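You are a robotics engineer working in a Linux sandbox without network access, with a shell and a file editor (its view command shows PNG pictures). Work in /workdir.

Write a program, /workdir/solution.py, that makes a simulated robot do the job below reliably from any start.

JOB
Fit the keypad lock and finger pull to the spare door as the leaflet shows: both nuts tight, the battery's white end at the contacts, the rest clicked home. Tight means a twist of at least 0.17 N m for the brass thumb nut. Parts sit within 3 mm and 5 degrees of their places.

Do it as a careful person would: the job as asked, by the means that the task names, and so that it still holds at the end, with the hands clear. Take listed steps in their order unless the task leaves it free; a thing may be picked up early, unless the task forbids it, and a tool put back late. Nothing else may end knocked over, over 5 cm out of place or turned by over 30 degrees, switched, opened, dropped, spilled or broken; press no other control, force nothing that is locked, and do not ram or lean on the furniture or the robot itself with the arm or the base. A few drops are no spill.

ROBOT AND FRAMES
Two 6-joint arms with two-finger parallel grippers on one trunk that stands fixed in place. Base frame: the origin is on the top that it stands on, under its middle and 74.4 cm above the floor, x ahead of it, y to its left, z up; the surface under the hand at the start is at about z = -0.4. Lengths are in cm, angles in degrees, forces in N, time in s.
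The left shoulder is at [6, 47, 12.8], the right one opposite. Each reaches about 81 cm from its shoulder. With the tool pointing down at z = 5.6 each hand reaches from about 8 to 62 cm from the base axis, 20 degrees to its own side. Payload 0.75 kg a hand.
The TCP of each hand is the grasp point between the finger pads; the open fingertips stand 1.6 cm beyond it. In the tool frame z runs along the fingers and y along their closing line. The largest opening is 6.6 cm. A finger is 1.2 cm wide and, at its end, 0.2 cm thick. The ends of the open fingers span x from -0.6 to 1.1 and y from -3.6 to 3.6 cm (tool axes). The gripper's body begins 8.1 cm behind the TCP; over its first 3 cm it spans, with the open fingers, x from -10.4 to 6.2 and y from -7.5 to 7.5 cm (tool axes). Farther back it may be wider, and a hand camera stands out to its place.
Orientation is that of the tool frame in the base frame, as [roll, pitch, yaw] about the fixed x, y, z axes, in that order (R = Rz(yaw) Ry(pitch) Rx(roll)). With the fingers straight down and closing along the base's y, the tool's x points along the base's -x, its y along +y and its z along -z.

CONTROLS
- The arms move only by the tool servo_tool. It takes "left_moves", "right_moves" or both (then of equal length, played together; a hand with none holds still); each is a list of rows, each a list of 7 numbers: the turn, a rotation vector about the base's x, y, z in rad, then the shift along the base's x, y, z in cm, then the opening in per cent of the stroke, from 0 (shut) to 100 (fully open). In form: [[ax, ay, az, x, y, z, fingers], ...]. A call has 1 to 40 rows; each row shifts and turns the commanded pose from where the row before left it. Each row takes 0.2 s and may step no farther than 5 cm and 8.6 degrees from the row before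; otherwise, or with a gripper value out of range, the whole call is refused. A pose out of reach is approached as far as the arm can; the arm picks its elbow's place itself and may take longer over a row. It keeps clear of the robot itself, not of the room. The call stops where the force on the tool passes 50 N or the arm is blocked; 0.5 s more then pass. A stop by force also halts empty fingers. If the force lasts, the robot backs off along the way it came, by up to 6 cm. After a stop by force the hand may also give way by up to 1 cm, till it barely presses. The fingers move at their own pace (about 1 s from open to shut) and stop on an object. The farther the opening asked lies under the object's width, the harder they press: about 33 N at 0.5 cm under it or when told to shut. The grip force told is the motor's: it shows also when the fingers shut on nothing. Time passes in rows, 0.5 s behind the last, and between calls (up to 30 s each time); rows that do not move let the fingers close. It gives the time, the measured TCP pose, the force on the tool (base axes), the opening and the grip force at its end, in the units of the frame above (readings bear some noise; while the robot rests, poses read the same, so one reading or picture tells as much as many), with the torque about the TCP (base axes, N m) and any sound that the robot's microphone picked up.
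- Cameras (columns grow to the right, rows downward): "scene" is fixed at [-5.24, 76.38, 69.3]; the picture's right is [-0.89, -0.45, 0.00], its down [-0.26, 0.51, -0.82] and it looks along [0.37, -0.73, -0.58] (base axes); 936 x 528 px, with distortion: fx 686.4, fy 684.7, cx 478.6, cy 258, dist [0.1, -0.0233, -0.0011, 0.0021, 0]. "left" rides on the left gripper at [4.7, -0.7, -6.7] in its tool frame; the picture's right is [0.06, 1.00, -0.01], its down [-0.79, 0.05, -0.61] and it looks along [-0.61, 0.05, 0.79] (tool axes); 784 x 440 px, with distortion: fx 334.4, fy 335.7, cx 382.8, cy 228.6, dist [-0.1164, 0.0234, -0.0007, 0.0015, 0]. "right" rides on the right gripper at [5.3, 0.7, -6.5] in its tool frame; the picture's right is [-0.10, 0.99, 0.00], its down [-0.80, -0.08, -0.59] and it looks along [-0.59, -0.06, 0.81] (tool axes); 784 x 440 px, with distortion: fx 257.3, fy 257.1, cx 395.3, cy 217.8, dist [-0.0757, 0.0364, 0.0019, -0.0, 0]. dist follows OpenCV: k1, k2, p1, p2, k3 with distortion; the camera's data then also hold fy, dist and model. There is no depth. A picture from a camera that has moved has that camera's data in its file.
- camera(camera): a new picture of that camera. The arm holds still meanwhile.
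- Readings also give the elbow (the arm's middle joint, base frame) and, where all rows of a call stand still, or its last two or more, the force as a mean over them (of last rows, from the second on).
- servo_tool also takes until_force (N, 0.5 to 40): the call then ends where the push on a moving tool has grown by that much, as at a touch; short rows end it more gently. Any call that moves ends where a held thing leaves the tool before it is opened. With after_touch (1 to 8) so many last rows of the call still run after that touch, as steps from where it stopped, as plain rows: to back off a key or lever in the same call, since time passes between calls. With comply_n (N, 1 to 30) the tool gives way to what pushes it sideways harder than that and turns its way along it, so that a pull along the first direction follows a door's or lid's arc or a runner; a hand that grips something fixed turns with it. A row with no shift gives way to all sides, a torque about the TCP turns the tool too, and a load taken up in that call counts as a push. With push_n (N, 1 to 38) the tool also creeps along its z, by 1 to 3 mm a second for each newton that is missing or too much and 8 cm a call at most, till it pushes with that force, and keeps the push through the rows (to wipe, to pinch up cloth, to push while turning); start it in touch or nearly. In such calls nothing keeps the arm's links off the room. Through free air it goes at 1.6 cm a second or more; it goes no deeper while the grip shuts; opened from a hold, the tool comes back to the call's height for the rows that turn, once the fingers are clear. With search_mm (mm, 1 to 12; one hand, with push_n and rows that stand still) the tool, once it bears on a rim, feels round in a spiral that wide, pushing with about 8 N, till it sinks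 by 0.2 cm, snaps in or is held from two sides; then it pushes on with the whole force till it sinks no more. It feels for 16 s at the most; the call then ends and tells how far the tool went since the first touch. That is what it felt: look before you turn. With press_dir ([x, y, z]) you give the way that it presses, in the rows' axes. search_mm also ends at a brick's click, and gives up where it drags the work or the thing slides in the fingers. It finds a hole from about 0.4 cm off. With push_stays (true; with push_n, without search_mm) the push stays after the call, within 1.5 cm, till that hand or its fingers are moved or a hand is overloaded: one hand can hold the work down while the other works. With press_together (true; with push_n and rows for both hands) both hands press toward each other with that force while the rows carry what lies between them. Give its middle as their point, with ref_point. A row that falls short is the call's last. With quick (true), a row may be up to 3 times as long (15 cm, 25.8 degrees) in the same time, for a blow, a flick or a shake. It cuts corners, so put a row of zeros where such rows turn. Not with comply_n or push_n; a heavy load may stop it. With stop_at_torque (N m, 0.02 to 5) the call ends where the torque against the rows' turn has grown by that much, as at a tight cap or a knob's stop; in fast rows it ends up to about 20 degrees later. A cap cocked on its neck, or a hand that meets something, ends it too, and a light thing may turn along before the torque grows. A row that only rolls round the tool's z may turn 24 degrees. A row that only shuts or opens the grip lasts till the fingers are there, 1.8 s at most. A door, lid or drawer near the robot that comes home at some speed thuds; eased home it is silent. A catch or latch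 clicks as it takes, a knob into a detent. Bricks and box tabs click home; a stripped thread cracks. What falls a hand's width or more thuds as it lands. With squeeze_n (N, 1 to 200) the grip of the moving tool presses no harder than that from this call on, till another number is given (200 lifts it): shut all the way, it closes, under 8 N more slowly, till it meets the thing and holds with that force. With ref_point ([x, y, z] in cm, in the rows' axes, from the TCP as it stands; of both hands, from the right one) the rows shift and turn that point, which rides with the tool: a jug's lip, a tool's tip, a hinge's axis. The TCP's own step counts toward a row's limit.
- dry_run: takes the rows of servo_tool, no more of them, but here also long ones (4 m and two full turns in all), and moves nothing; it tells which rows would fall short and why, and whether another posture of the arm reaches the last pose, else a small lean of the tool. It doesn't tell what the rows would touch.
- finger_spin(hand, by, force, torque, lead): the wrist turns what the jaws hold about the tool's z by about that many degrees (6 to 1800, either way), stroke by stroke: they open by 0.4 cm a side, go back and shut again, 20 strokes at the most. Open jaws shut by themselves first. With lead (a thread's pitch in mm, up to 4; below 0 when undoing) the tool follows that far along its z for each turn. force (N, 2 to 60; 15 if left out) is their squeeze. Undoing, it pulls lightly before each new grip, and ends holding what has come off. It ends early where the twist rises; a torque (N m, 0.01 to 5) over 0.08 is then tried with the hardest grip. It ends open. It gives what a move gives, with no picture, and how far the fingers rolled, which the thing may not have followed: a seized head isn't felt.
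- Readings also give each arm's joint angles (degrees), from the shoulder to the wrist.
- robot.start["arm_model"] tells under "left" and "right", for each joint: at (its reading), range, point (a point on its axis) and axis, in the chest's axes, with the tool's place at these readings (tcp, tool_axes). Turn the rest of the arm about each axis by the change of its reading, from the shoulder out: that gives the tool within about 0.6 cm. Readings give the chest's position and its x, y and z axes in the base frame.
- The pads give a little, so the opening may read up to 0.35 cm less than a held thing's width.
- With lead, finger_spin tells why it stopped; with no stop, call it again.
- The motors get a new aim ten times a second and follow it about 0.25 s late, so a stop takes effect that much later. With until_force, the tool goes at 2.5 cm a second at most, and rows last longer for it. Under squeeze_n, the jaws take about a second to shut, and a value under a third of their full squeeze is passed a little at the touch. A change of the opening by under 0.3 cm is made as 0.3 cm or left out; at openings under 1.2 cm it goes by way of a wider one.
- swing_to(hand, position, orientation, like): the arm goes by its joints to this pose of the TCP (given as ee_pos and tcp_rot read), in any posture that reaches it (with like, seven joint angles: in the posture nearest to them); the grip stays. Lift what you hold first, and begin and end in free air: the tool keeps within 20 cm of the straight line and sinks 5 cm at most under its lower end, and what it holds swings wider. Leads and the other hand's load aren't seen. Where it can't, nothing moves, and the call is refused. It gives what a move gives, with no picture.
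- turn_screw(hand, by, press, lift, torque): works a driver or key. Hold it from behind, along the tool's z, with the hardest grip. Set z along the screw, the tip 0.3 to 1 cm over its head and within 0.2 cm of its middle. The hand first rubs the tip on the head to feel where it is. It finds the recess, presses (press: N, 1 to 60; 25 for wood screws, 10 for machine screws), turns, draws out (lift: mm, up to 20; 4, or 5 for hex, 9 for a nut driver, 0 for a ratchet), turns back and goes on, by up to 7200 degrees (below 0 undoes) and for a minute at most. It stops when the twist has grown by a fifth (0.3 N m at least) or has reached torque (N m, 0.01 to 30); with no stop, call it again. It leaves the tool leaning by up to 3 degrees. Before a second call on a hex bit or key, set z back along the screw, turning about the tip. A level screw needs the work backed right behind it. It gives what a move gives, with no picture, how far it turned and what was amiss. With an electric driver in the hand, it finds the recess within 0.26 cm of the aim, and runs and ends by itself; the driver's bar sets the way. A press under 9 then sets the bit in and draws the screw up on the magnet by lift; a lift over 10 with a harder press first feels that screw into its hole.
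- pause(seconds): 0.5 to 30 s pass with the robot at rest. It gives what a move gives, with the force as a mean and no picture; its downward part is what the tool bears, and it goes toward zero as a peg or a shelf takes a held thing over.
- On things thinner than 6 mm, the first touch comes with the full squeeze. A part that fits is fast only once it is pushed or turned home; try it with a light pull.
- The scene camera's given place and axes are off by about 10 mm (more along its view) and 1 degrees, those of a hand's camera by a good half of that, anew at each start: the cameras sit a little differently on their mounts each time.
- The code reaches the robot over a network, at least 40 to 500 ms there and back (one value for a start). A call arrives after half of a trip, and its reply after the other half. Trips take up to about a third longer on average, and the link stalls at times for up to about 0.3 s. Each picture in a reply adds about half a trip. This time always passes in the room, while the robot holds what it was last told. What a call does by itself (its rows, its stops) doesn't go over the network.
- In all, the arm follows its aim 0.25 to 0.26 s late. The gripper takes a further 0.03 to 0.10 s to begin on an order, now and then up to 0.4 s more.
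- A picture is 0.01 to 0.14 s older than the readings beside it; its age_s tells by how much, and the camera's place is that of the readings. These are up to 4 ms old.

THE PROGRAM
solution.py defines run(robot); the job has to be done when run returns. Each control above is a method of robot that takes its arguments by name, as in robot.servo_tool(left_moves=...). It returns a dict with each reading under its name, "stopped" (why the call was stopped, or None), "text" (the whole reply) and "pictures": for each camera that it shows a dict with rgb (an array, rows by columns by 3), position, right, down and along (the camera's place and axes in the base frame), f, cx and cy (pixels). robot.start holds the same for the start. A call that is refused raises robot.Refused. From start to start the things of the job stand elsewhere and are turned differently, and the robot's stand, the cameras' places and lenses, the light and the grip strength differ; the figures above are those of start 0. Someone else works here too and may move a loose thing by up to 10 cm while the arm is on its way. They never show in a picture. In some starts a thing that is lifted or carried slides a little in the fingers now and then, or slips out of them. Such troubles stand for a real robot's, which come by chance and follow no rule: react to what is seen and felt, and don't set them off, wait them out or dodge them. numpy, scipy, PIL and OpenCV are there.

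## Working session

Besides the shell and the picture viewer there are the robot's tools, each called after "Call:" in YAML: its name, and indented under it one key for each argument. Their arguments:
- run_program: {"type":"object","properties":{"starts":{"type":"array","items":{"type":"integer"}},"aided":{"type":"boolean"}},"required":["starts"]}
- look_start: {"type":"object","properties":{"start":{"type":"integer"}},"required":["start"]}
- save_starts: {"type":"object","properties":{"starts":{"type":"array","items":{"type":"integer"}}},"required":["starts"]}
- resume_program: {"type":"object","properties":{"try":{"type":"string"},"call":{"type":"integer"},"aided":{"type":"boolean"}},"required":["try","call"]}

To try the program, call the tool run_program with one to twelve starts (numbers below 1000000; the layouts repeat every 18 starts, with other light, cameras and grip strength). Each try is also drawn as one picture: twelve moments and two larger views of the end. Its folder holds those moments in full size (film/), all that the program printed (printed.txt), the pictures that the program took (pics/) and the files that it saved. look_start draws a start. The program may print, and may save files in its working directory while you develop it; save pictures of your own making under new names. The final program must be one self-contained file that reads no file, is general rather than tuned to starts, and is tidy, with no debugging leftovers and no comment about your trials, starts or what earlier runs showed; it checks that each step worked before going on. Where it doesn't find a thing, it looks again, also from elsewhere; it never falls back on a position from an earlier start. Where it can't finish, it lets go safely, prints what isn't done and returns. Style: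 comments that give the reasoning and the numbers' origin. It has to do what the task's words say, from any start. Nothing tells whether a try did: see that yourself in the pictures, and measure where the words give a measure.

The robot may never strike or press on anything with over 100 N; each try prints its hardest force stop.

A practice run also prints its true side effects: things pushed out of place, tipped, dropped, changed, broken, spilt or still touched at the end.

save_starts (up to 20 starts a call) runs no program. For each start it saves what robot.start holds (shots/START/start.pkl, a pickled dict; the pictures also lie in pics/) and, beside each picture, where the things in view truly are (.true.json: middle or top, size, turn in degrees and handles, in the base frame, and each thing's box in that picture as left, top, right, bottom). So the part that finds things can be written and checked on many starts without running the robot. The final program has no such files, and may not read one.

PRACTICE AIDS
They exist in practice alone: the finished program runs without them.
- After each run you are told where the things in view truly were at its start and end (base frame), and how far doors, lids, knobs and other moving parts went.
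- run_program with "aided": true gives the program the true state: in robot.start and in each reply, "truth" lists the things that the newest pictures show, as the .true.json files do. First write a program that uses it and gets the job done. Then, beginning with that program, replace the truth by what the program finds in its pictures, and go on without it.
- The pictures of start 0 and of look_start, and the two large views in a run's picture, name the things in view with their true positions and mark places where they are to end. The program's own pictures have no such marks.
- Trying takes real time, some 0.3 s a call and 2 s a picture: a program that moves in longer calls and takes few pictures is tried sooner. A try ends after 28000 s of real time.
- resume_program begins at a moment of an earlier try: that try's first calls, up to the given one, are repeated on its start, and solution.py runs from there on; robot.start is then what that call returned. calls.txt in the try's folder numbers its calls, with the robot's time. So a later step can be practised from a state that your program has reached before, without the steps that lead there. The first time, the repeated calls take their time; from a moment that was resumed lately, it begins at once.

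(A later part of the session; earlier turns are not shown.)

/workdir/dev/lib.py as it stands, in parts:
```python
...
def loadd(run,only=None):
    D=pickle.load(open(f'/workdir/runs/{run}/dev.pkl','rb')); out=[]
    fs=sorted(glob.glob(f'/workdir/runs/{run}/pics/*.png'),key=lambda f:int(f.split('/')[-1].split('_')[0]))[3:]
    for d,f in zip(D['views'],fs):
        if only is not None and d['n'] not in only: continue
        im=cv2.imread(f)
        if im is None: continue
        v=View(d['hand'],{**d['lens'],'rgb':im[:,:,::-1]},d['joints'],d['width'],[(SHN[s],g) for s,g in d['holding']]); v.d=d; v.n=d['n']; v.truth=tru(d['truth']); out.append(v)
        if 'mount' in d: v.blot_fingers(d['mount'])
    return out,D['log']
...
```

Call:
run_program:
  starts: [72,73,74,75,76,77,78,79,80,81,82,83]
  aided: false

```text
start 72: the program ran to its end; ended at 1943 s after 952 calls; force stops 0; side effects: none; picture: runs/031_start72/film.png
truly, at the start (base frame, cm): lock plate middle [16.9, 31.3, 1.8], turned -61.0 degrees; blue finger pull middle [64.1, -20.5, 0.6], turned -114.0 degrees; brass thumb nut middle [43.7, -30.6, 0.3], turned -1.0 degrees; brass thumb nut middle [33.1, 27.3, 0.3], turned -107.0 degrees; green block battery middle [33.2, -35.2, 0.5], turned -122.0 degrees; keypad cover middle [2.9, 12.4, 1.2], turned 103.0 degrees; silver lock knob middle [21.4, -27.4, 0.9], turned -69.0 degrees; red master key middle [45.3, -37.5, 2.3], turned -72.0 degrees; key stand middle [45.3, -37.5, 0.5], turned -67.0 degrees
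truly, at the end (base frame, cm): lock plate middle [33.0, 8.6, 5.6], turned -76.0 degrees; blue finger pull middle [34.8, 1.2, 2.9], turned -76.0 degrees; keypad cover middle [33.0, 8.6, 5.3], turned -76.0 degrees; silver lock knob middle [29.7, 7.8, 8.1], turned -76.0 degrees; red master key middle [29.7, 7.8, 10.2], turned -76.0 degrees; key stand middle [45.5, -37.4, 0.5], turned -67.0 degrees; keypad lock leaflet middle [58.6, 32.5, 13.1], turned -75.0 degrees
Trying again: the battery is not under the hand.
The lock and the pull are fitted.

start 73: the program ran to its end; ended at 1610 s after 996 calls; force stops 0; side effects: none; picture: runs/031_start73/film.png
truly, at the start (base frame, cm): lock plate middle [37.4, 15.1, 1.5], turned 105.0 degrees; blue finger pull middle [53.2, -31.8, 0.3], turned -78.0 degrees; brass thumb nut middle [9.6, -24.1, 0.0], turned 8.0 degrees; brass thumb nut middle [28.8, -26.9, 0.0], turned 20.0 degrees; green block battery middle [39.2, 26.5, 0.2], turned -137.0 degrees; keypad cover middle [8.2, 29.9, 0.9], turned 130.0 degrees; silver lock knob middle [14.4, -26.9, 0.6], turned -179.0 degrees; red master key middle [22.3, -43.3, 2.0], turned 77.0 degrees; key stand middle [22.3, -43.3, 0.2], turned -103.0 degrees; keypad lock leaflet middle [66.3, 22.7, 13.6], turned -91.0 degrees
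truly, at the end (base frame, cm): lock plate middle [36.5, 7.1, 5.3], turned -90.0 degrees; blue finger pull middle [36.3, -0.4, 2.7], turned -91.0 degrees; keypad cover middle [36.5, 7.1, 5.0], turned -91.0 degrees; silver lock knob middle [33.1, 7.2, 7.8], turned -91.0 degrees; red master key middle [33.1, 7.2, 9.9], turned 90.0 degrees; key stand middle [22.4, -43.3, 0.2], turned -103.0 degrees
Trying again: the thumb nut is not under the hand.
The lock and the pull are fitted.

start 74: the program ran to its end; ended at 443 s after 181 calls; force stops 0; side effects: none; picture: runs/031_start74/film.png
truly, at the start (base frame, cm): lock plate middle [34.3, 3.2, 1.7], turned -45.0 degrees; blue finger pull middle [38.6, -36.8, 0.5], turned -64.0 degrees; brass thumb nut middle [6.8, -15.1, 0.2], turned -98.0 degrees; brass thumb nut middle [10.3, -22.0, 0.2], turned 147.0 degrees; green block battery middle [22.0, -36.9, 0.4], turned 81.0 degrees; keypad cover middle [36.5, 23.8, 1.1], turned -47.0 degrees; silver lock knob middle [52.6, 23.1, 0.8], turned 144.0 degrees; red master key middle [12.1, -34.8, 2.2], turned 63.0 degrees; keypad lock leaflet middle [64.9, 5.2, 13.2], turned -107.0 degrees; key stand middle [12.1, -34.8, 0.4], turned -117.0 degrees
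truly, at the end (base frame, cm): lock plate middle [34.3, 3.2, 1.7], turned -45.0 degrees; blue finger pull middle [38.6, -36.8, 0.5], turned -64.0 degrees; brass thumb nut middle [6.8, -15.1, 0.2], turned -98.0 degrees; brass thumb nut middle [10.3, -22.0, 0.2], turned 147.0 degrees; green block battery middle [22.0, -36.9, 0.4], turned 81.0 degrees; keypad cover middle [36.5, 23.8, 1.1], turned -47.0 degrees; silver lock knob middle [52.6, 23.1, 0.8], turned 144.0 degrees; red master key middle [12.1, -34.8, 2.2], turned 63.0 degrees; key stand middle [12.1, -34.8, 0.4], turned -117.0 degrees
Stopping: the lock plate was not found.
Not done: finger pull, lock plate, near nut, far nut, battery, keypad cover, knob, key, key stand back in its place.

start 75: the program ran to its end; ended at 1727 s after 1065 calls; force stops 0; side effects: none; picture: runs/031_start75/film.png
truly, at the start (base frame, cm): lock plate middle [30.3, 18.4, 1.4], turned -112.0 degrees; blue finger pull middle [36.1, -23.2, 0.2], turned 36.0 degrees; brass thumb nut middle [38.4, 29.9, -0.1], turned 31.0 degrees; brass thumb nut middle [20.6, -29.5, -0.1], turned -79.0 degrees; green block battery middle [12.3, -27.8, 0.1], turned 99.0 degrees; keypad cover middle [20.9, 30.9, 0.7], turned -100.0 degrees; silver lock knob middle [27.4, -23.2, 0.4], turned 105.0 degrees; red master key middle [22.5, -39.5, 1.8], turned 85.0 degrees; keypad lock leaflet middle [61.6, 16.9, 12.2], turned -88.0 degrees; key stand middle [22.5, -39.5, 0.1], turned -95.0 degrees
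truly, at the end (base frame, cm): lock plate middle [32.1, 12.1, 5.2], turned -90.0 degrees; blue finger pull middle [32.0, 4.6, 2.5], turned -90.0 degrees; keypad cover middle [32.1, 12.1, 4.8], turned -90.0 degrees; silver lock knob middle [28.7, 12.1, 7.7], turned 91.0 degrees; red master key middle [28.8, 12.1, 9.8], turned 91.0 degrees; key stand middle [22.3, -39.5, 0.1], turned -95.0 degrees; keypad lock leaflet middle [61.6, 16.9, 12.2], turned -88.0 degrees
The lock and the pull are fitted.

start 76: the program ran to its end; ended at 1840 s after 1040 calls; force stops 0; side effects: none; picture: runs/031_start76/film.png
truly, at the start (base frame, cm): lock plate middle [3.3, 30.0, 1.3], turned 71.0 degrees; blue finger pull middle [33.8, -32.7, 0.1], turned -142.0 degrees; brass thumb nut middle [16.9, -26.1, -0.2], turned -14.0 degrees; brass thumb nut middle [33.4, -18.4, -0.2], turned -9.0 degrees; green block battery middle [42.5, 33.7, -0.1], turned -15.0 degrees; keypad cover middle [31.4, 49.0, 0.6], turned 30.0 degrees; silver lock knob middle [12.1, -12.8, 0.3], turned -113.0 degrees; red master key middle [20.8, -31.8, 1.7], turned 97.0 degrees; key stand middle [20.8, -31.8, 0.0], turned -83.0 degrees; keypad lock leaflet middle [60.2, 32.0, 11.8], turned -87.0 degrees
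truly, at the end (base frame, cm): lock plate middle [30.2, 14.5, 5.1], turned -84.0 degrees; blue finger pull middle [30.9, 7.1, 2.4], turned -84.0 degrees; keypad cover middle [30.2, 14.5, 4.7], turned -84.0 degrees; silver lock knob middle [26.8, 14.2, 7.5], turned -84.0 degrees; red master key middle [26.8, 14.2, 9.6], turned 95.0 degrees; key stand middle [20.7, -31.5, 0.0], turned -83.0 degrees; keypad lock leaflet middle [60.2, 32.0, 11.8], turned -87.0 degrees
Trying again: the thumb nut is not under the hand.
Trying again: the battery has slipped.
The lock and the pull are fitted.

start 77: the program ran to its end; ended at 1908 s after 1018 calls; force stops 0; side effects: none; picture: runs/031_start77/film.png
truly, at the start (base frame, cm): lock plate middle [30.2, 33.4, 1.4], turned -141.0 degrees; blue finger pull middle [48.2, -17.2, 0.2], turned -115.0 degrees; brass thumb nut middle [17.9, -18.0, -0.1], turned 38.0 degrees; brass thumb nut middle [16.9, -8.5, -0.1], turned -40.0 degrees; green block battery middle [46.6, 35.1, 0.1], turned 117.0 degrees; keypad cover middle [30.0, 50.5, 0.8], turned 80.0 degrees; silver lock knob middle [37.5, -32.7, 0.5], turned -139.0 degrees; red master key middle [31.4, -27.0, 1.9], turned 102.0 degrees; keypad lock leaflet middle [64.3, 29.7, 13.3], turned -85.0 degrees; key stand middle [31.4, -27.0, 0.1], turned -78.0 degrees
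truly, at the end (base frame, cm): lock plate middle [36.4, 18.4, 5.2], turned -85.0 degrees; blue finger pull middle [37.0, 10.9, 2.5], turned 95.0 degrees; keypad cover middle [36.4, 18.4, 4.9], turned -85.0 degrees; silver lock knob middle [33.0, 18.1, 7.7], turned -85.0 degrees; red master key middle [33.0, 18.1, 9.8], turned 95.0 degrees; key stand middle [31.5, -27.0, 0.1], turned -77.0 degrees; keypad lock leaflet middle [64.3, 29.7, 13.3], turned -85.0 degrees
Trying again: the battery has slipped.
Trying again: the keypad cover has slipped.
The lock and the pull are fitted.

start 78: the program ran to its end; ended at 1781 s after 1040 calls; force stops 0; side effects: none; picture: runs/031_start78/film.png
truly, at the start (base frame, cm): lock plate middle [35.5, 7.6, 1.5], turned 130.0 degrees; blue finger pull middle [35.5, -50.4, 0.3], turned -7.0 degrees; brass thumb nut middle [4.6, -18.4, 0.0], turned 93.0 degrees; brass thumb nut middle [15.5, -29.5, 0.0], turned 38.0 degrees; green block battery middle [55.1, 12.1, 0.2], turned 16.0 degrees; keypad cover middle [40.5, 27.6, 0.9], turned 26.0 degrees; silver lock knob middle [20.0, -45.3, 0.6], turned -48.0 degrees; red master key middle [28.8, -40.3, 2.0], turned 90.0 degrees; key stand middle [28.8, -40.3, 0.2], turned -90.0 degrees; keypad lock leaflet middle [67.8, -2.3, 12.8], turned -100.0 degrees
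truly, at the end (base frame, cm): lock plate middle [37.0, 0.6, 5.3], turned -98.0 degrees; blue finger pull middle [35.9, -6.7, 2.6], turned 82.0 degrees; keypad cover middle [37.0, 0.6, 5.0], turned -98.0 degrees; silver lock knob middle [33.7, 1.1, 7.8], turned -98.0 degrees; red master key middle [33.7, 1.1, 9.9], turned -98.0 degrees; key stand middle [28.1, -40.4, 0.2], turned -90.0 degrees
Trying again: the thumb nut was missed by the fingers.
Trying again: the right arm cannot reach [34.  2. 13.].
The lock and the pull are fitted.

start 79: the program ran to its end; ended at 1594 s after 938 calls; force stops 0; side effects: none; picture: runs/031_start79/film.png
truly, at the start (base frame, cm): lock plate middle [38.8, 14.2, 2.2], turned 41.0 degrees; blue finger pull middle [33.0, -32.0, 1.0], turned -144.0 degrees; brass thumb nut middle [4.6, -19.3, 0.7], turned -79.0 degrees; brass thumb nut middle [14.9, -33.7, 0.7], turned 77.0 degrees; green block battery middle [25.8, -41.9, 0.9], turned -27.0 degrees; keypad cover middle [33.3, 36.1, 1.6], turned -39.0 degrees; silver lock knob middle [46.3, 30.9, 1.3], turned 122.0 degrees; red master key middle [41.8, -43.0, 2.7], turned 92.0 degrees; keypad lock leaflet middle [65.1, 17.3, 13.2], turned -90.0 degrees; key stand middle [41.8, -43.0, 0.9], turned -88.0 degrees
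truly, at the end (base frame, cm): lock plate middle [35.9, 3.1, 6.0], turned -92.0 degrees; blue finger pull middle [35.5, -4.4, 3.3], turned -92.0 degrees; keypad cover middle [35.9, 3.1, 5.7], turned -92.0 degrees; silver lock knob middle [32.5, 3.3, 8.5], turned 88.0 degrees; red master key middle [32.6, 3.3, 10.6], turned 88.0 degrees; key stand middle [41.2, -43.0, 0.9], turned -88.0 degrees
Trying again: the left arm was stopped on its way.
The lock and the pull are fitted.

start 80: the program ran to its end; ended at 3817 s after 1894 calls; force stops 0; side effects: none; picture: runs/031_start80/film.png
truly, at the start (base frame, cm): lock plate middle [39.3, 25.1, 2.2], turned -101.0 degrees; blue finger pull middle [32.2, -25.1, 1.0], turned -91.0 degrees; brass thumb nut middle [2.2, -17.8, 0.7], turned 104.0 degrees; green block battery middle [11.7, -15.0, 0.8], turned 0.0 degrees; keypad cover middle [19.8, 30.3, 1.5], turned -35.0 degrees; silver lock knob middle [51.0, 33.7, 1.2], turned 10.0 degrees; red master key middle [32.6, -40.6, 2.6], turned 91.0 degrees; key stand middle [32.6, -40.6, 0.9], turned -94.0 degrees; keypad lock leaflet middle [70.4, 13.5, 13.6], turned -97.0 degrees
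truly, at the end (base frame, cm): lock plate middle [37.7, 8.8, 6.0], turned -97.0 degrees; blue finger pull middle [36.8, 1.4, 3.3], turned 83.0 degrees; brass thumb nut middle [31.1, 9.6, 5.5], turned 99.0 degrees; brass thumb nut middle [44.2, 8.0, 5.5], turned 12.0 degrees; green block battery middle [39.5, 8.6, 5.6], turned -97.0 degrees; keypad cover middle [23.7, -7.0, 5.3], turned -7.0 degrees; silver lock knob middle [51.0, 33.7, 1.2], turned 10.0 degrees; red master key middle [32.6, -40.6, 2.6], turned 91.0 degrees; key stand middle [32.6, -40.6, 0.9], turned -94.0 degrees
Trying again: the keypad cover is not under the hand.
Trying again: the keypad cover does not go into its seat.
Trying again: the keypad cover does not go into its seat.
Trying again: the keypad cover does not go into its seat.
Trying again: the keypad cover does not go into its seat.
Trying again: the keypad cover does not go into its seat.
Trying again: the keypad cover is not under the hand.
Trying again: the keypad cover does not go into its seat.
Stopping: the keypad cover does not go into its seat.
Not done: keypad cover, knob, key, key stand back in its place.

start 81: the program ran to its end; ended at 1573 s after 907 calls; force stops 1, the hardest at 50 N; side effects: none; picture: runs/031_start81/film.png
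truly, at the start (base frame, cm): lock plate middle [36.9, 7.3, 2.2], turned 155.0 degrees; blue finger pull middle [40.6, -43.1, 1.0], turned 153.0 degrees; brass thumb nut middle [58.1, 14.5, 0.7], turned -59.0 degrees; brass thumb nut middle [9.2, -26.3, 0.7], turned 114.0 degrees; green block battery middle [29.3, -29.1, 0.9], turned -30.0 degrees; keypad cover middle [27.9, 27.4, 1.5], turned -103.0 degrees; silver lock knob middle [19.2, -46.7, 1.2], turned 23.0 degrees; red master key middle [29.1, -40.3, 2.6], turned 121.0 degrees; key stand middle [29.1, -40.3, 0.9], turned -61.0 degrees
truly, at the end (base frame, cm): lock plate middle [39.1, 2.6, 6.0], turned -97.0 degrees; blue finger pull middle [37.9, -4.9, 3.3], turned 82.0 degrees; keypad cover middle [39.1, 2.6, 5.6], turned -98.0 degrees; silver lock knob middle [35.7, 3.0, 8.4], turned 82.0 degrees; red master key middle [35.7, 3.0, 10.6], turned -98.0 degrees; key stand middle [28.5, -40.6, 0.9], turned -61.0 degrees
The lock and the pull are fitted.

start 82: the program ran to its end; ended at 1383 s after 849 calls; force stops 0; side effects: none; picture: runs/031_start82/film.png
truly, at the start (base frame, cm): lock plate middle [27.5, 20.3, 1.5], turned -132.0 degrees; blue finger pull middle [39.8, -27.7, 0.3], turned 129.0 degrees; brass thumb nut middle [15.1, -14.8, 0.0], turned 157.0 degrees; brass thumb nut middle [27.2, -29.5, 0.0], turned -110.0 degrees; green block battery middle [42.1, 18.5, 0.2], turned 0.0 degrees; keypad cover middle [24.7, 33.6, 0.8], turned 79.0 degrees; silver lock knob middle [16.2, -0.2, 0.5], turned 119.0 degrees; red master key middle [34.1, -38.6, 1.9], turned 107.0 degrees; keypad lock leaflet middle [62.2, 19.4, 12.5], turned -72.0 degrees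; key stand middle [34.1, -38.6, 0.2], turned -73.0 degrees
truly, at the end (base frame, cm): lock plate middle [36.6, 8.3, 5.3], turned -87.0 degrees; blue finger pull middle [37.0, 0.8, 2.6], turned 93.0 degrees; keypad cover middle [36.6, 8.3, 4.9], turned -87.0 degrees; silver lock knob middle [33.2, 8.2, 7.8], turned 92.0 degrees; red master key middle [33.3, 8.2, 9.9], turned 91.0 degrees; key stand middle [34.1, -38.7, 0.2], turned -73.0 degrees; keypad lock leaflet middle [62.2, 19.4, 12.5], turned -72.0 degrees
The lock and the pull are fitted.

start 83: the program ran to its end; ended at 1650 s after 931 calls; force stops 0; side effects: none; picture: runs/031_start83/film.png
truly, at the start (base frame, cm): lock plate middle [27.4, 23.8, 1.9], turned -117.0 degrees; blue finger pull middle [30.9, -26.3, 0.7], turned -53.0 degrees; brass thumb nut middle [21.8, -34.9, 0.4], turned -30.0 degrees; brass thumb nut middle [16.8, -36.7, 0.4], turned 158.0 degrees; green block battery middle [47.9, 22.1, 0.6], turned 99.0 degrees; keypad cover middle [42.6, 31.4, 1.3], turned -105.0 degrees; silver lock knob middle [10.3, -17.2, 1.0], turned -107.0 degrees; red master key middle [35.3, -39.4, 2.4], turned 109.0 degrees; key stand middle [35.3, -39.4, 0.6], turned -65.0 degrees; keypad lock leaflet middle [68.0, 24.0, 12.4], turned -91.0 degrees
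truly, at the end (base frame, cm): lock plate middle [36.9, 8.2, 5.7], turned -90.0 degrees; blue finger pull middle [37.0, 0.7, 3.0], turned -90.0 degrees; keypad cover middle [36.9, 8.2, 5.4], turned -89.0 degrees; silver lock knob middle [33.5, 8.1, 8.2], turned -90.0 degrees; red master key middle [33.5, 8.1, 10.3], turned 90.0 degrees; key stand middle [35.4, -39.4, 0.6], turned -65.0 degrees
The lock and the pull are fitted.
```

View /workdir/runs/031_start80/film.png

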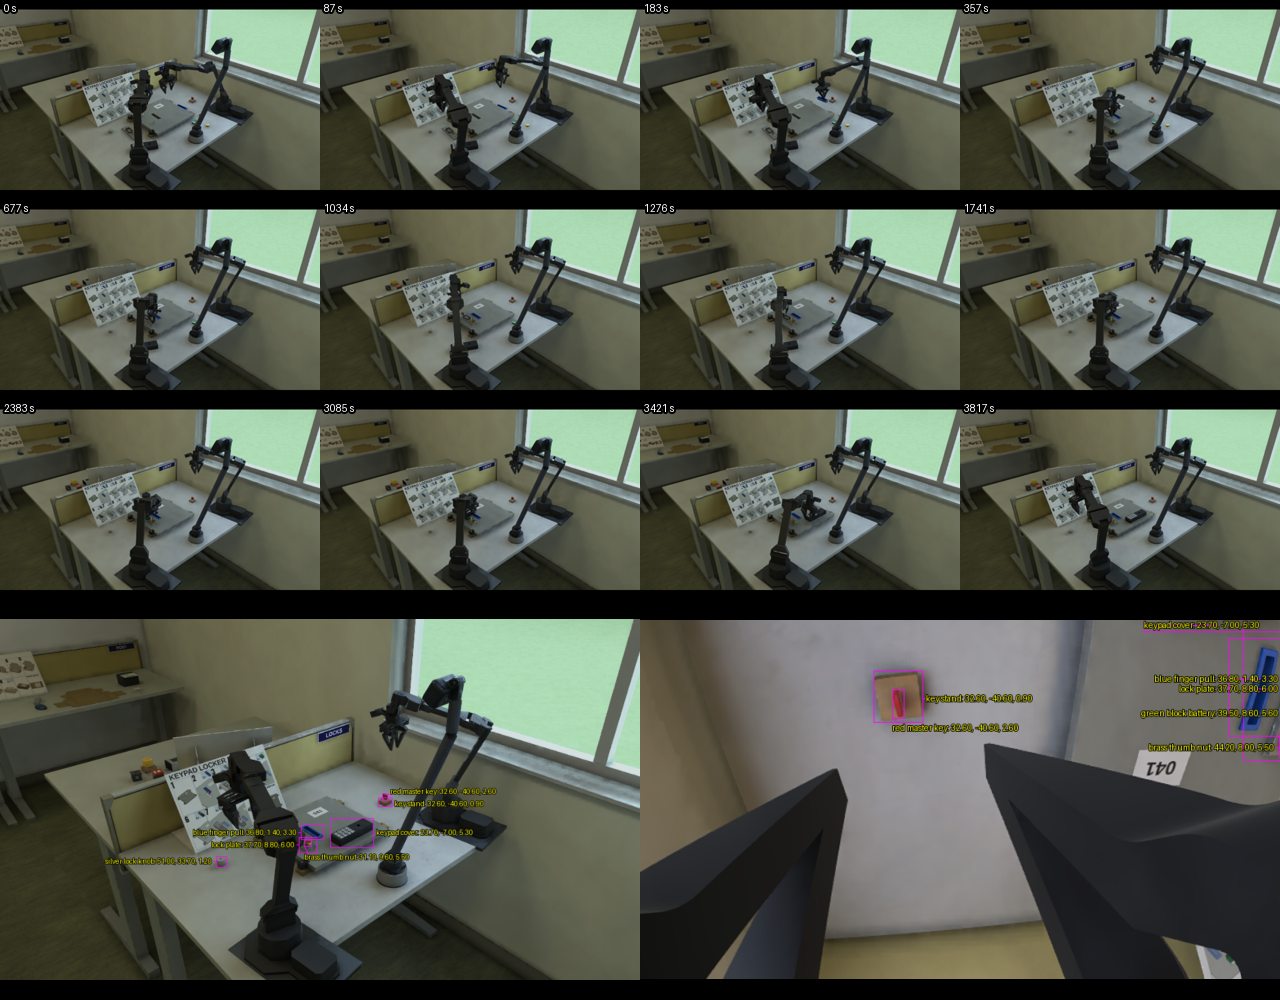

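```bash
cd /workdir; ls runs/031_start80; ls runs/031_start80/pics | wc -l; cat dev/pics.py; cat dev/calls.py; cat dev/hook.py | head -70
```

```text
calls.txt
film
film.png
pics
printed.txt
solution.py
546
# pics.py run:n,n run:n .. : whole pictures (the view at or just before each call)
exec(open('dev/lib.py').read())
L=[]
for a in sys.argv[1:]:
    run,ns=a.split(':'); al=[v['n'] for v in pickle.load(open(f'runs/{run}/dev.pkl','rb'))['views']]
    V,_=loadd(run,[max(x for x in al if x<=int(n)) for n in ns.split(',')])
    for v in V:
        im=cv2.rotate(v.lens['rgb'][:,:,::-1].copy(),cv2.ROTATE_180); cv2.putText(im,run[-2:]+' '+str(v.n),(2,20),0,.7,(0,255,255),2); L.append(cv2.resize(im,None,fx=.62,fy=.62,interpolation=3))
sheet(L,min(3,len(L)))
import pickle,sys,numpy as np
np.set_printoptions(precision=2,suppress=True,linewidth=200)
d=pickle.load(open(f'/workdir/runs/{sys.argv[1]}/dev.pkl','rb'))
for n,name,a,r in d['log']:
    if int(sys.argv[2])<=n<=int(sys.argv[3]) and name=='servo_tool':
        h='left' if 'left_moves' in a else 'right'; m=np.array(a[h+'_moves'])
        print(n,h[0],len(m),'cmd',m[:,3:6].sum(0),np.degrees(m[:,:3].sum(0)).round(1),'pos',r[h+'_ee_pos'],'F',r[h+'_wrist_force'],r[h+'_gripper_width'],*([r[h+'_joint angles']] if len(sys.argv)>4 else []),(r['stopped'] or '')[:50])
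import pickle as _pk, time as _tm, traceback as _tb
np.set_printoptions(precision=2,suppress=True,linewidth=200)
class _D: n=0; t=0; log=[]; views=[]; truth={}; job=None; states=[]
def LOG(*a):
    open('log.txt','a').write(f'[{_D.n} {_D.t:.0f}s] '+' '.join(('%.2f'%x if isinstance(x,float) else str(x)) for x in a)+'\n')
def VIEW(v):
    v.n=_D.n; _D.views.append(dict(n=_D.n,hand=v.hand,joints=v.joints,width=v.width,holding=[(type(s).__name__,g) for s,g in v.holding],lens={k:x for k,x in v.lens.items() if k!='rgb'},truth=_D.now))
    if _D.job is not None and v.hand in _D.job.world.mounts:
        w=_D.job.world; _D.views[-1].update(camera=w.camera(v),mount=w.mounts[v.hand],present=[(type(s.shape).__name__,s.pose) for s in w.present])
def TRUTH(shape,T):
    l=_D.truth.get(shape.name.split()[-1])
    if not l: return ''
    t=min(l,key=lambda t:norm(np.array(t['centre'][:2])-T[:2,3]))
    return f"truth-est {np.r_[t['centre'][:2],t['foot_top_z'][0]]-T[:3,3]} yaw {wrap((t['yaw']+90)*DEG-yaw_of(T),shape.period or 1e-4)/DEG:.1f} tilt {t['tilt']}"
def TW(T):
    t=to_twist(T); return f'{t[3:]} r{(t[:3]/DEG).round(1)}'
class _R:
    def __init__(s,r): s._r=r; s.start=r.start; s.Refused=r.Refused; s._k=set(r.start)|{'taken'}
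    def __getattr__(s,n):
        def f(**a):
            _D.n+=1; r=getattr(s._r,n)(**a); _D.t=r.get('t',_D.t); _D.now=r.get('truth',[])
            o={}
            for t in _D.now: o.setdefault(t['name'].split()[-1],[]).append(t)
            _D.truth.update(o)
            _D.log.append((_D.n,n,a,{k:v for k,v in r.items() if k not in('pictures',)}))
            x=[l for l in r['text'].split('\n') if l and not l.startswith(('t:','left_','right_','chest ','taken','stops so far')) and 'allow a turn' not in l]
            if x and n!='camera' and 'every row' not in x[0]: LOG('      >',n,{k:v for k,v in a.items() if 'moves' not in k},' | '.join(x)[:400])
            return r
        return f
_run=run
def run(robot):
    try: _run(_R(robot))
    except Exception: LOG(_tb.format_exc()); raise
    finally: LOG('cpu',_tm.process_time()); _pk.dump(dict(log=_D.log,views=_D.views),open('dev.pkl','wb'))
```

```bash
cd /workdir && ls runs/031_start80/pics | grep png | tr '\n' ' ' | cut -c1-200; echo; sed -n '1,3p' runs/031_start80/calls.txt | cut -c1-200; grep -n camera runs/031_start80/calls.txt | awk 'NR>=78 && NR<=125' | cut -c1-60 | tr '\n' ';'
```

```text
000_left.png 000_right.png 000_scene.png 007_left.png 011_left.png 016_left.png 021_left.png 026_left.png 031_left.png 036_left.png 040_left.png 046_right.png 050_right.png 055_right.png 060_right.png

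1 3.0 s servo_tool
2 6.6 s servo_tool
3 8.1 s servo_tool
751:751 1476.0 s camera;757:757 1490.2 s camera;766:766 1501.2 s camera;776:776 1515.0 s camera;780:780 1520.1 s camera;785:785 1528.5 s camera;789:789 1536.1 s camera;797:797 1552.8 s camera;802:802 1558.8 s camera;808:808 1570.8 s camera;814:814 1579.0 s camera;820:820 1594.7 s camera;826:826 1609.3 s camera;832:832 1623.9 s camera;838:838 1638.7 s camera;841:841 1644.4 s camera;849:849 1661.5 s camera;855:855 1676.1 s camera;861:861 1690.6 s camera;864:864 1695.7 s camera;872:872 1713.5 s camera;878:878 1728.0 s camera;884:884 1742.5 s camera;887:887 1747.5 s camera;895:895 1764.9 s camera;898:898 1770.4 s camera;905:905 1779.9 s camera;912:912 1795.3 s camera;917:917 1802.8 s camera;923:923 1815.0 s camera;929:929 1823.6 s camera;937:937 1841.9 s camera;940:940 1846.8 s camera;946:946 1858.8 s camera;949:949 1863.7 s camera;957:957 1881.2 s camera;964:964 1891.0 s camera;974:974 1910.2 s camera;989:989 1934.4 s camera;995:995 1946.4 s camera;1001:1001 1960.6 s camera;1006:1006 1967.7 s camera;1013:1013 1982.0 s camera;1019:1019 1996.2 s camera;1025:1025 2010.9 s camera;1031:1031 2025.6 s camera;1034:1034 2030.4 s camera;1042:1042 2048.0 s camera;
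```

```bash
cd /workdir && cat > dev/rp.py <<'EOF'
# rp.py run n n n ... : raw pictures of a final-build run
import cv2,sys,glob,numpy as np
run=sys.argv[1]; sc=float(sys.argv[2]); L=[]
al={int(f.split('/')[-1].split('_')[0]):f for f in glob.glob(f'/workdir/runs/{run}/pics/*.png')}
for n in sys.argv[3:]:
    k=max(x for x in al if x<=int(n)); im=cv2.rotate(cv2.imread(al[k]),cv2.ROTATE_180); cv2.putText(im,str(k),(2,20),0,.7,(0,255,255),2); L.append(cv2.resize(im,None,fx=sc,fy=sc,interpolation=3))
c=3 if sc<.7 else 2
while len(L)%c: L.append(L[0]*0)
cv2.imwrite('/workdir/dev/m.jpg',np.vstack([np.hstack(L[i:i+c]) for i in range(0,len(L),c)]))
EOF
python dev/rp.py 031_start80 0.6 725 735 745 751 766 776 780 785 789 797 802 814
```

```text
(no output)
```

View /workdir/dev/m.jpg

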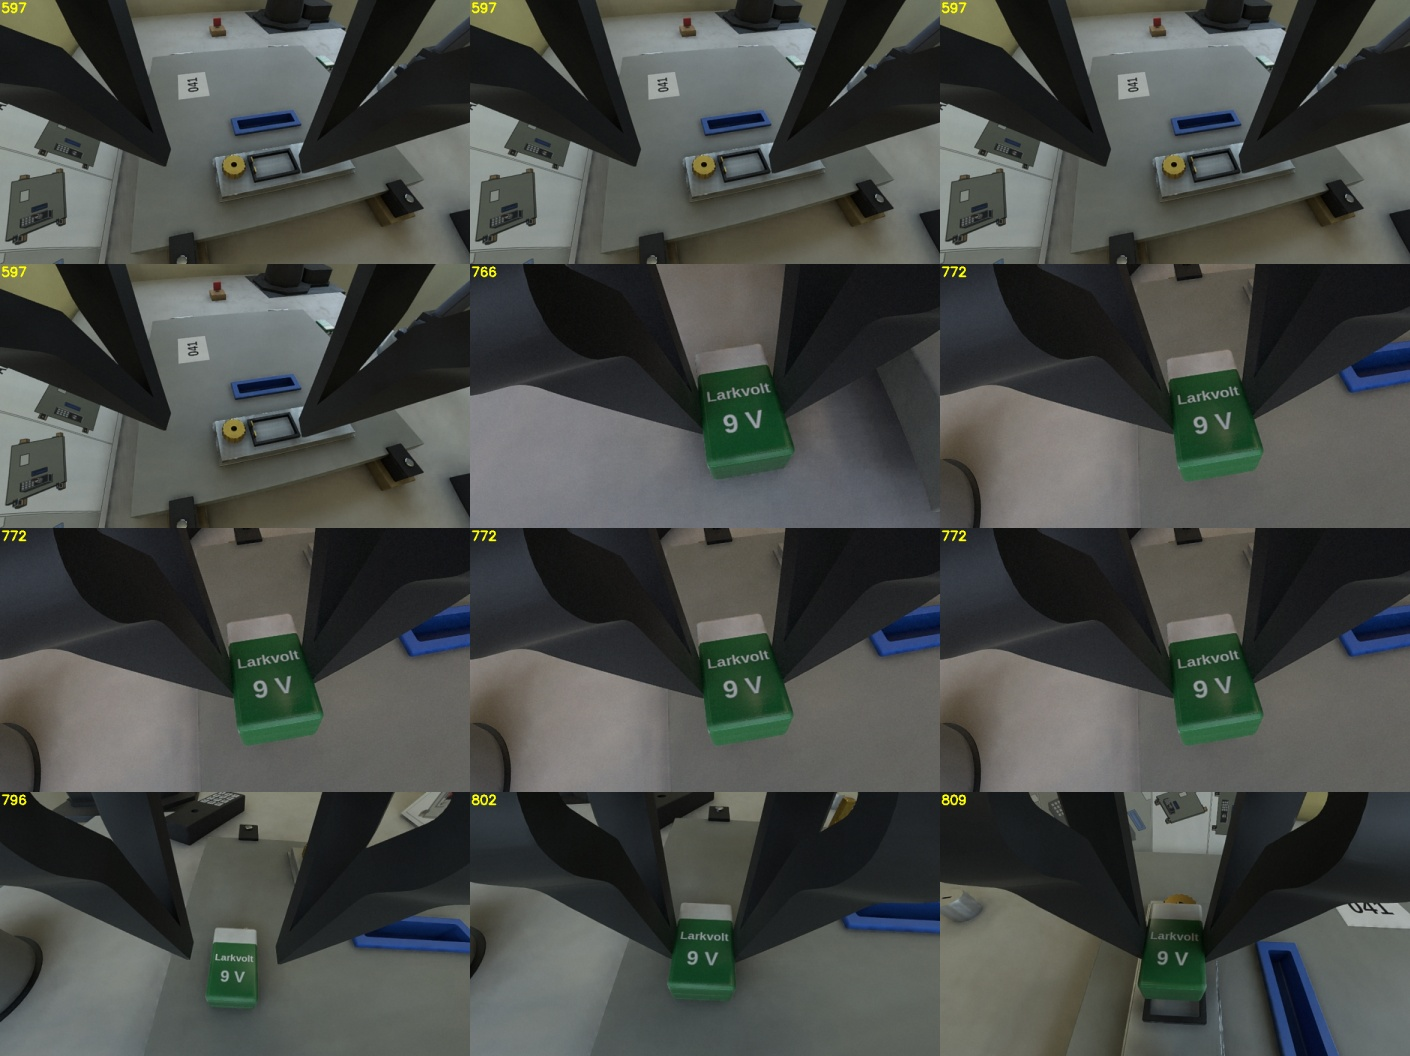

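```bash
cd /workdir && python dev/rp.py 031_start80 0.6 $(ls runs/031_start80/pics | grep png | cut -d_ -f1 | sort -n | awk '$1>822' | head -15)
```

```text
(no output)
```

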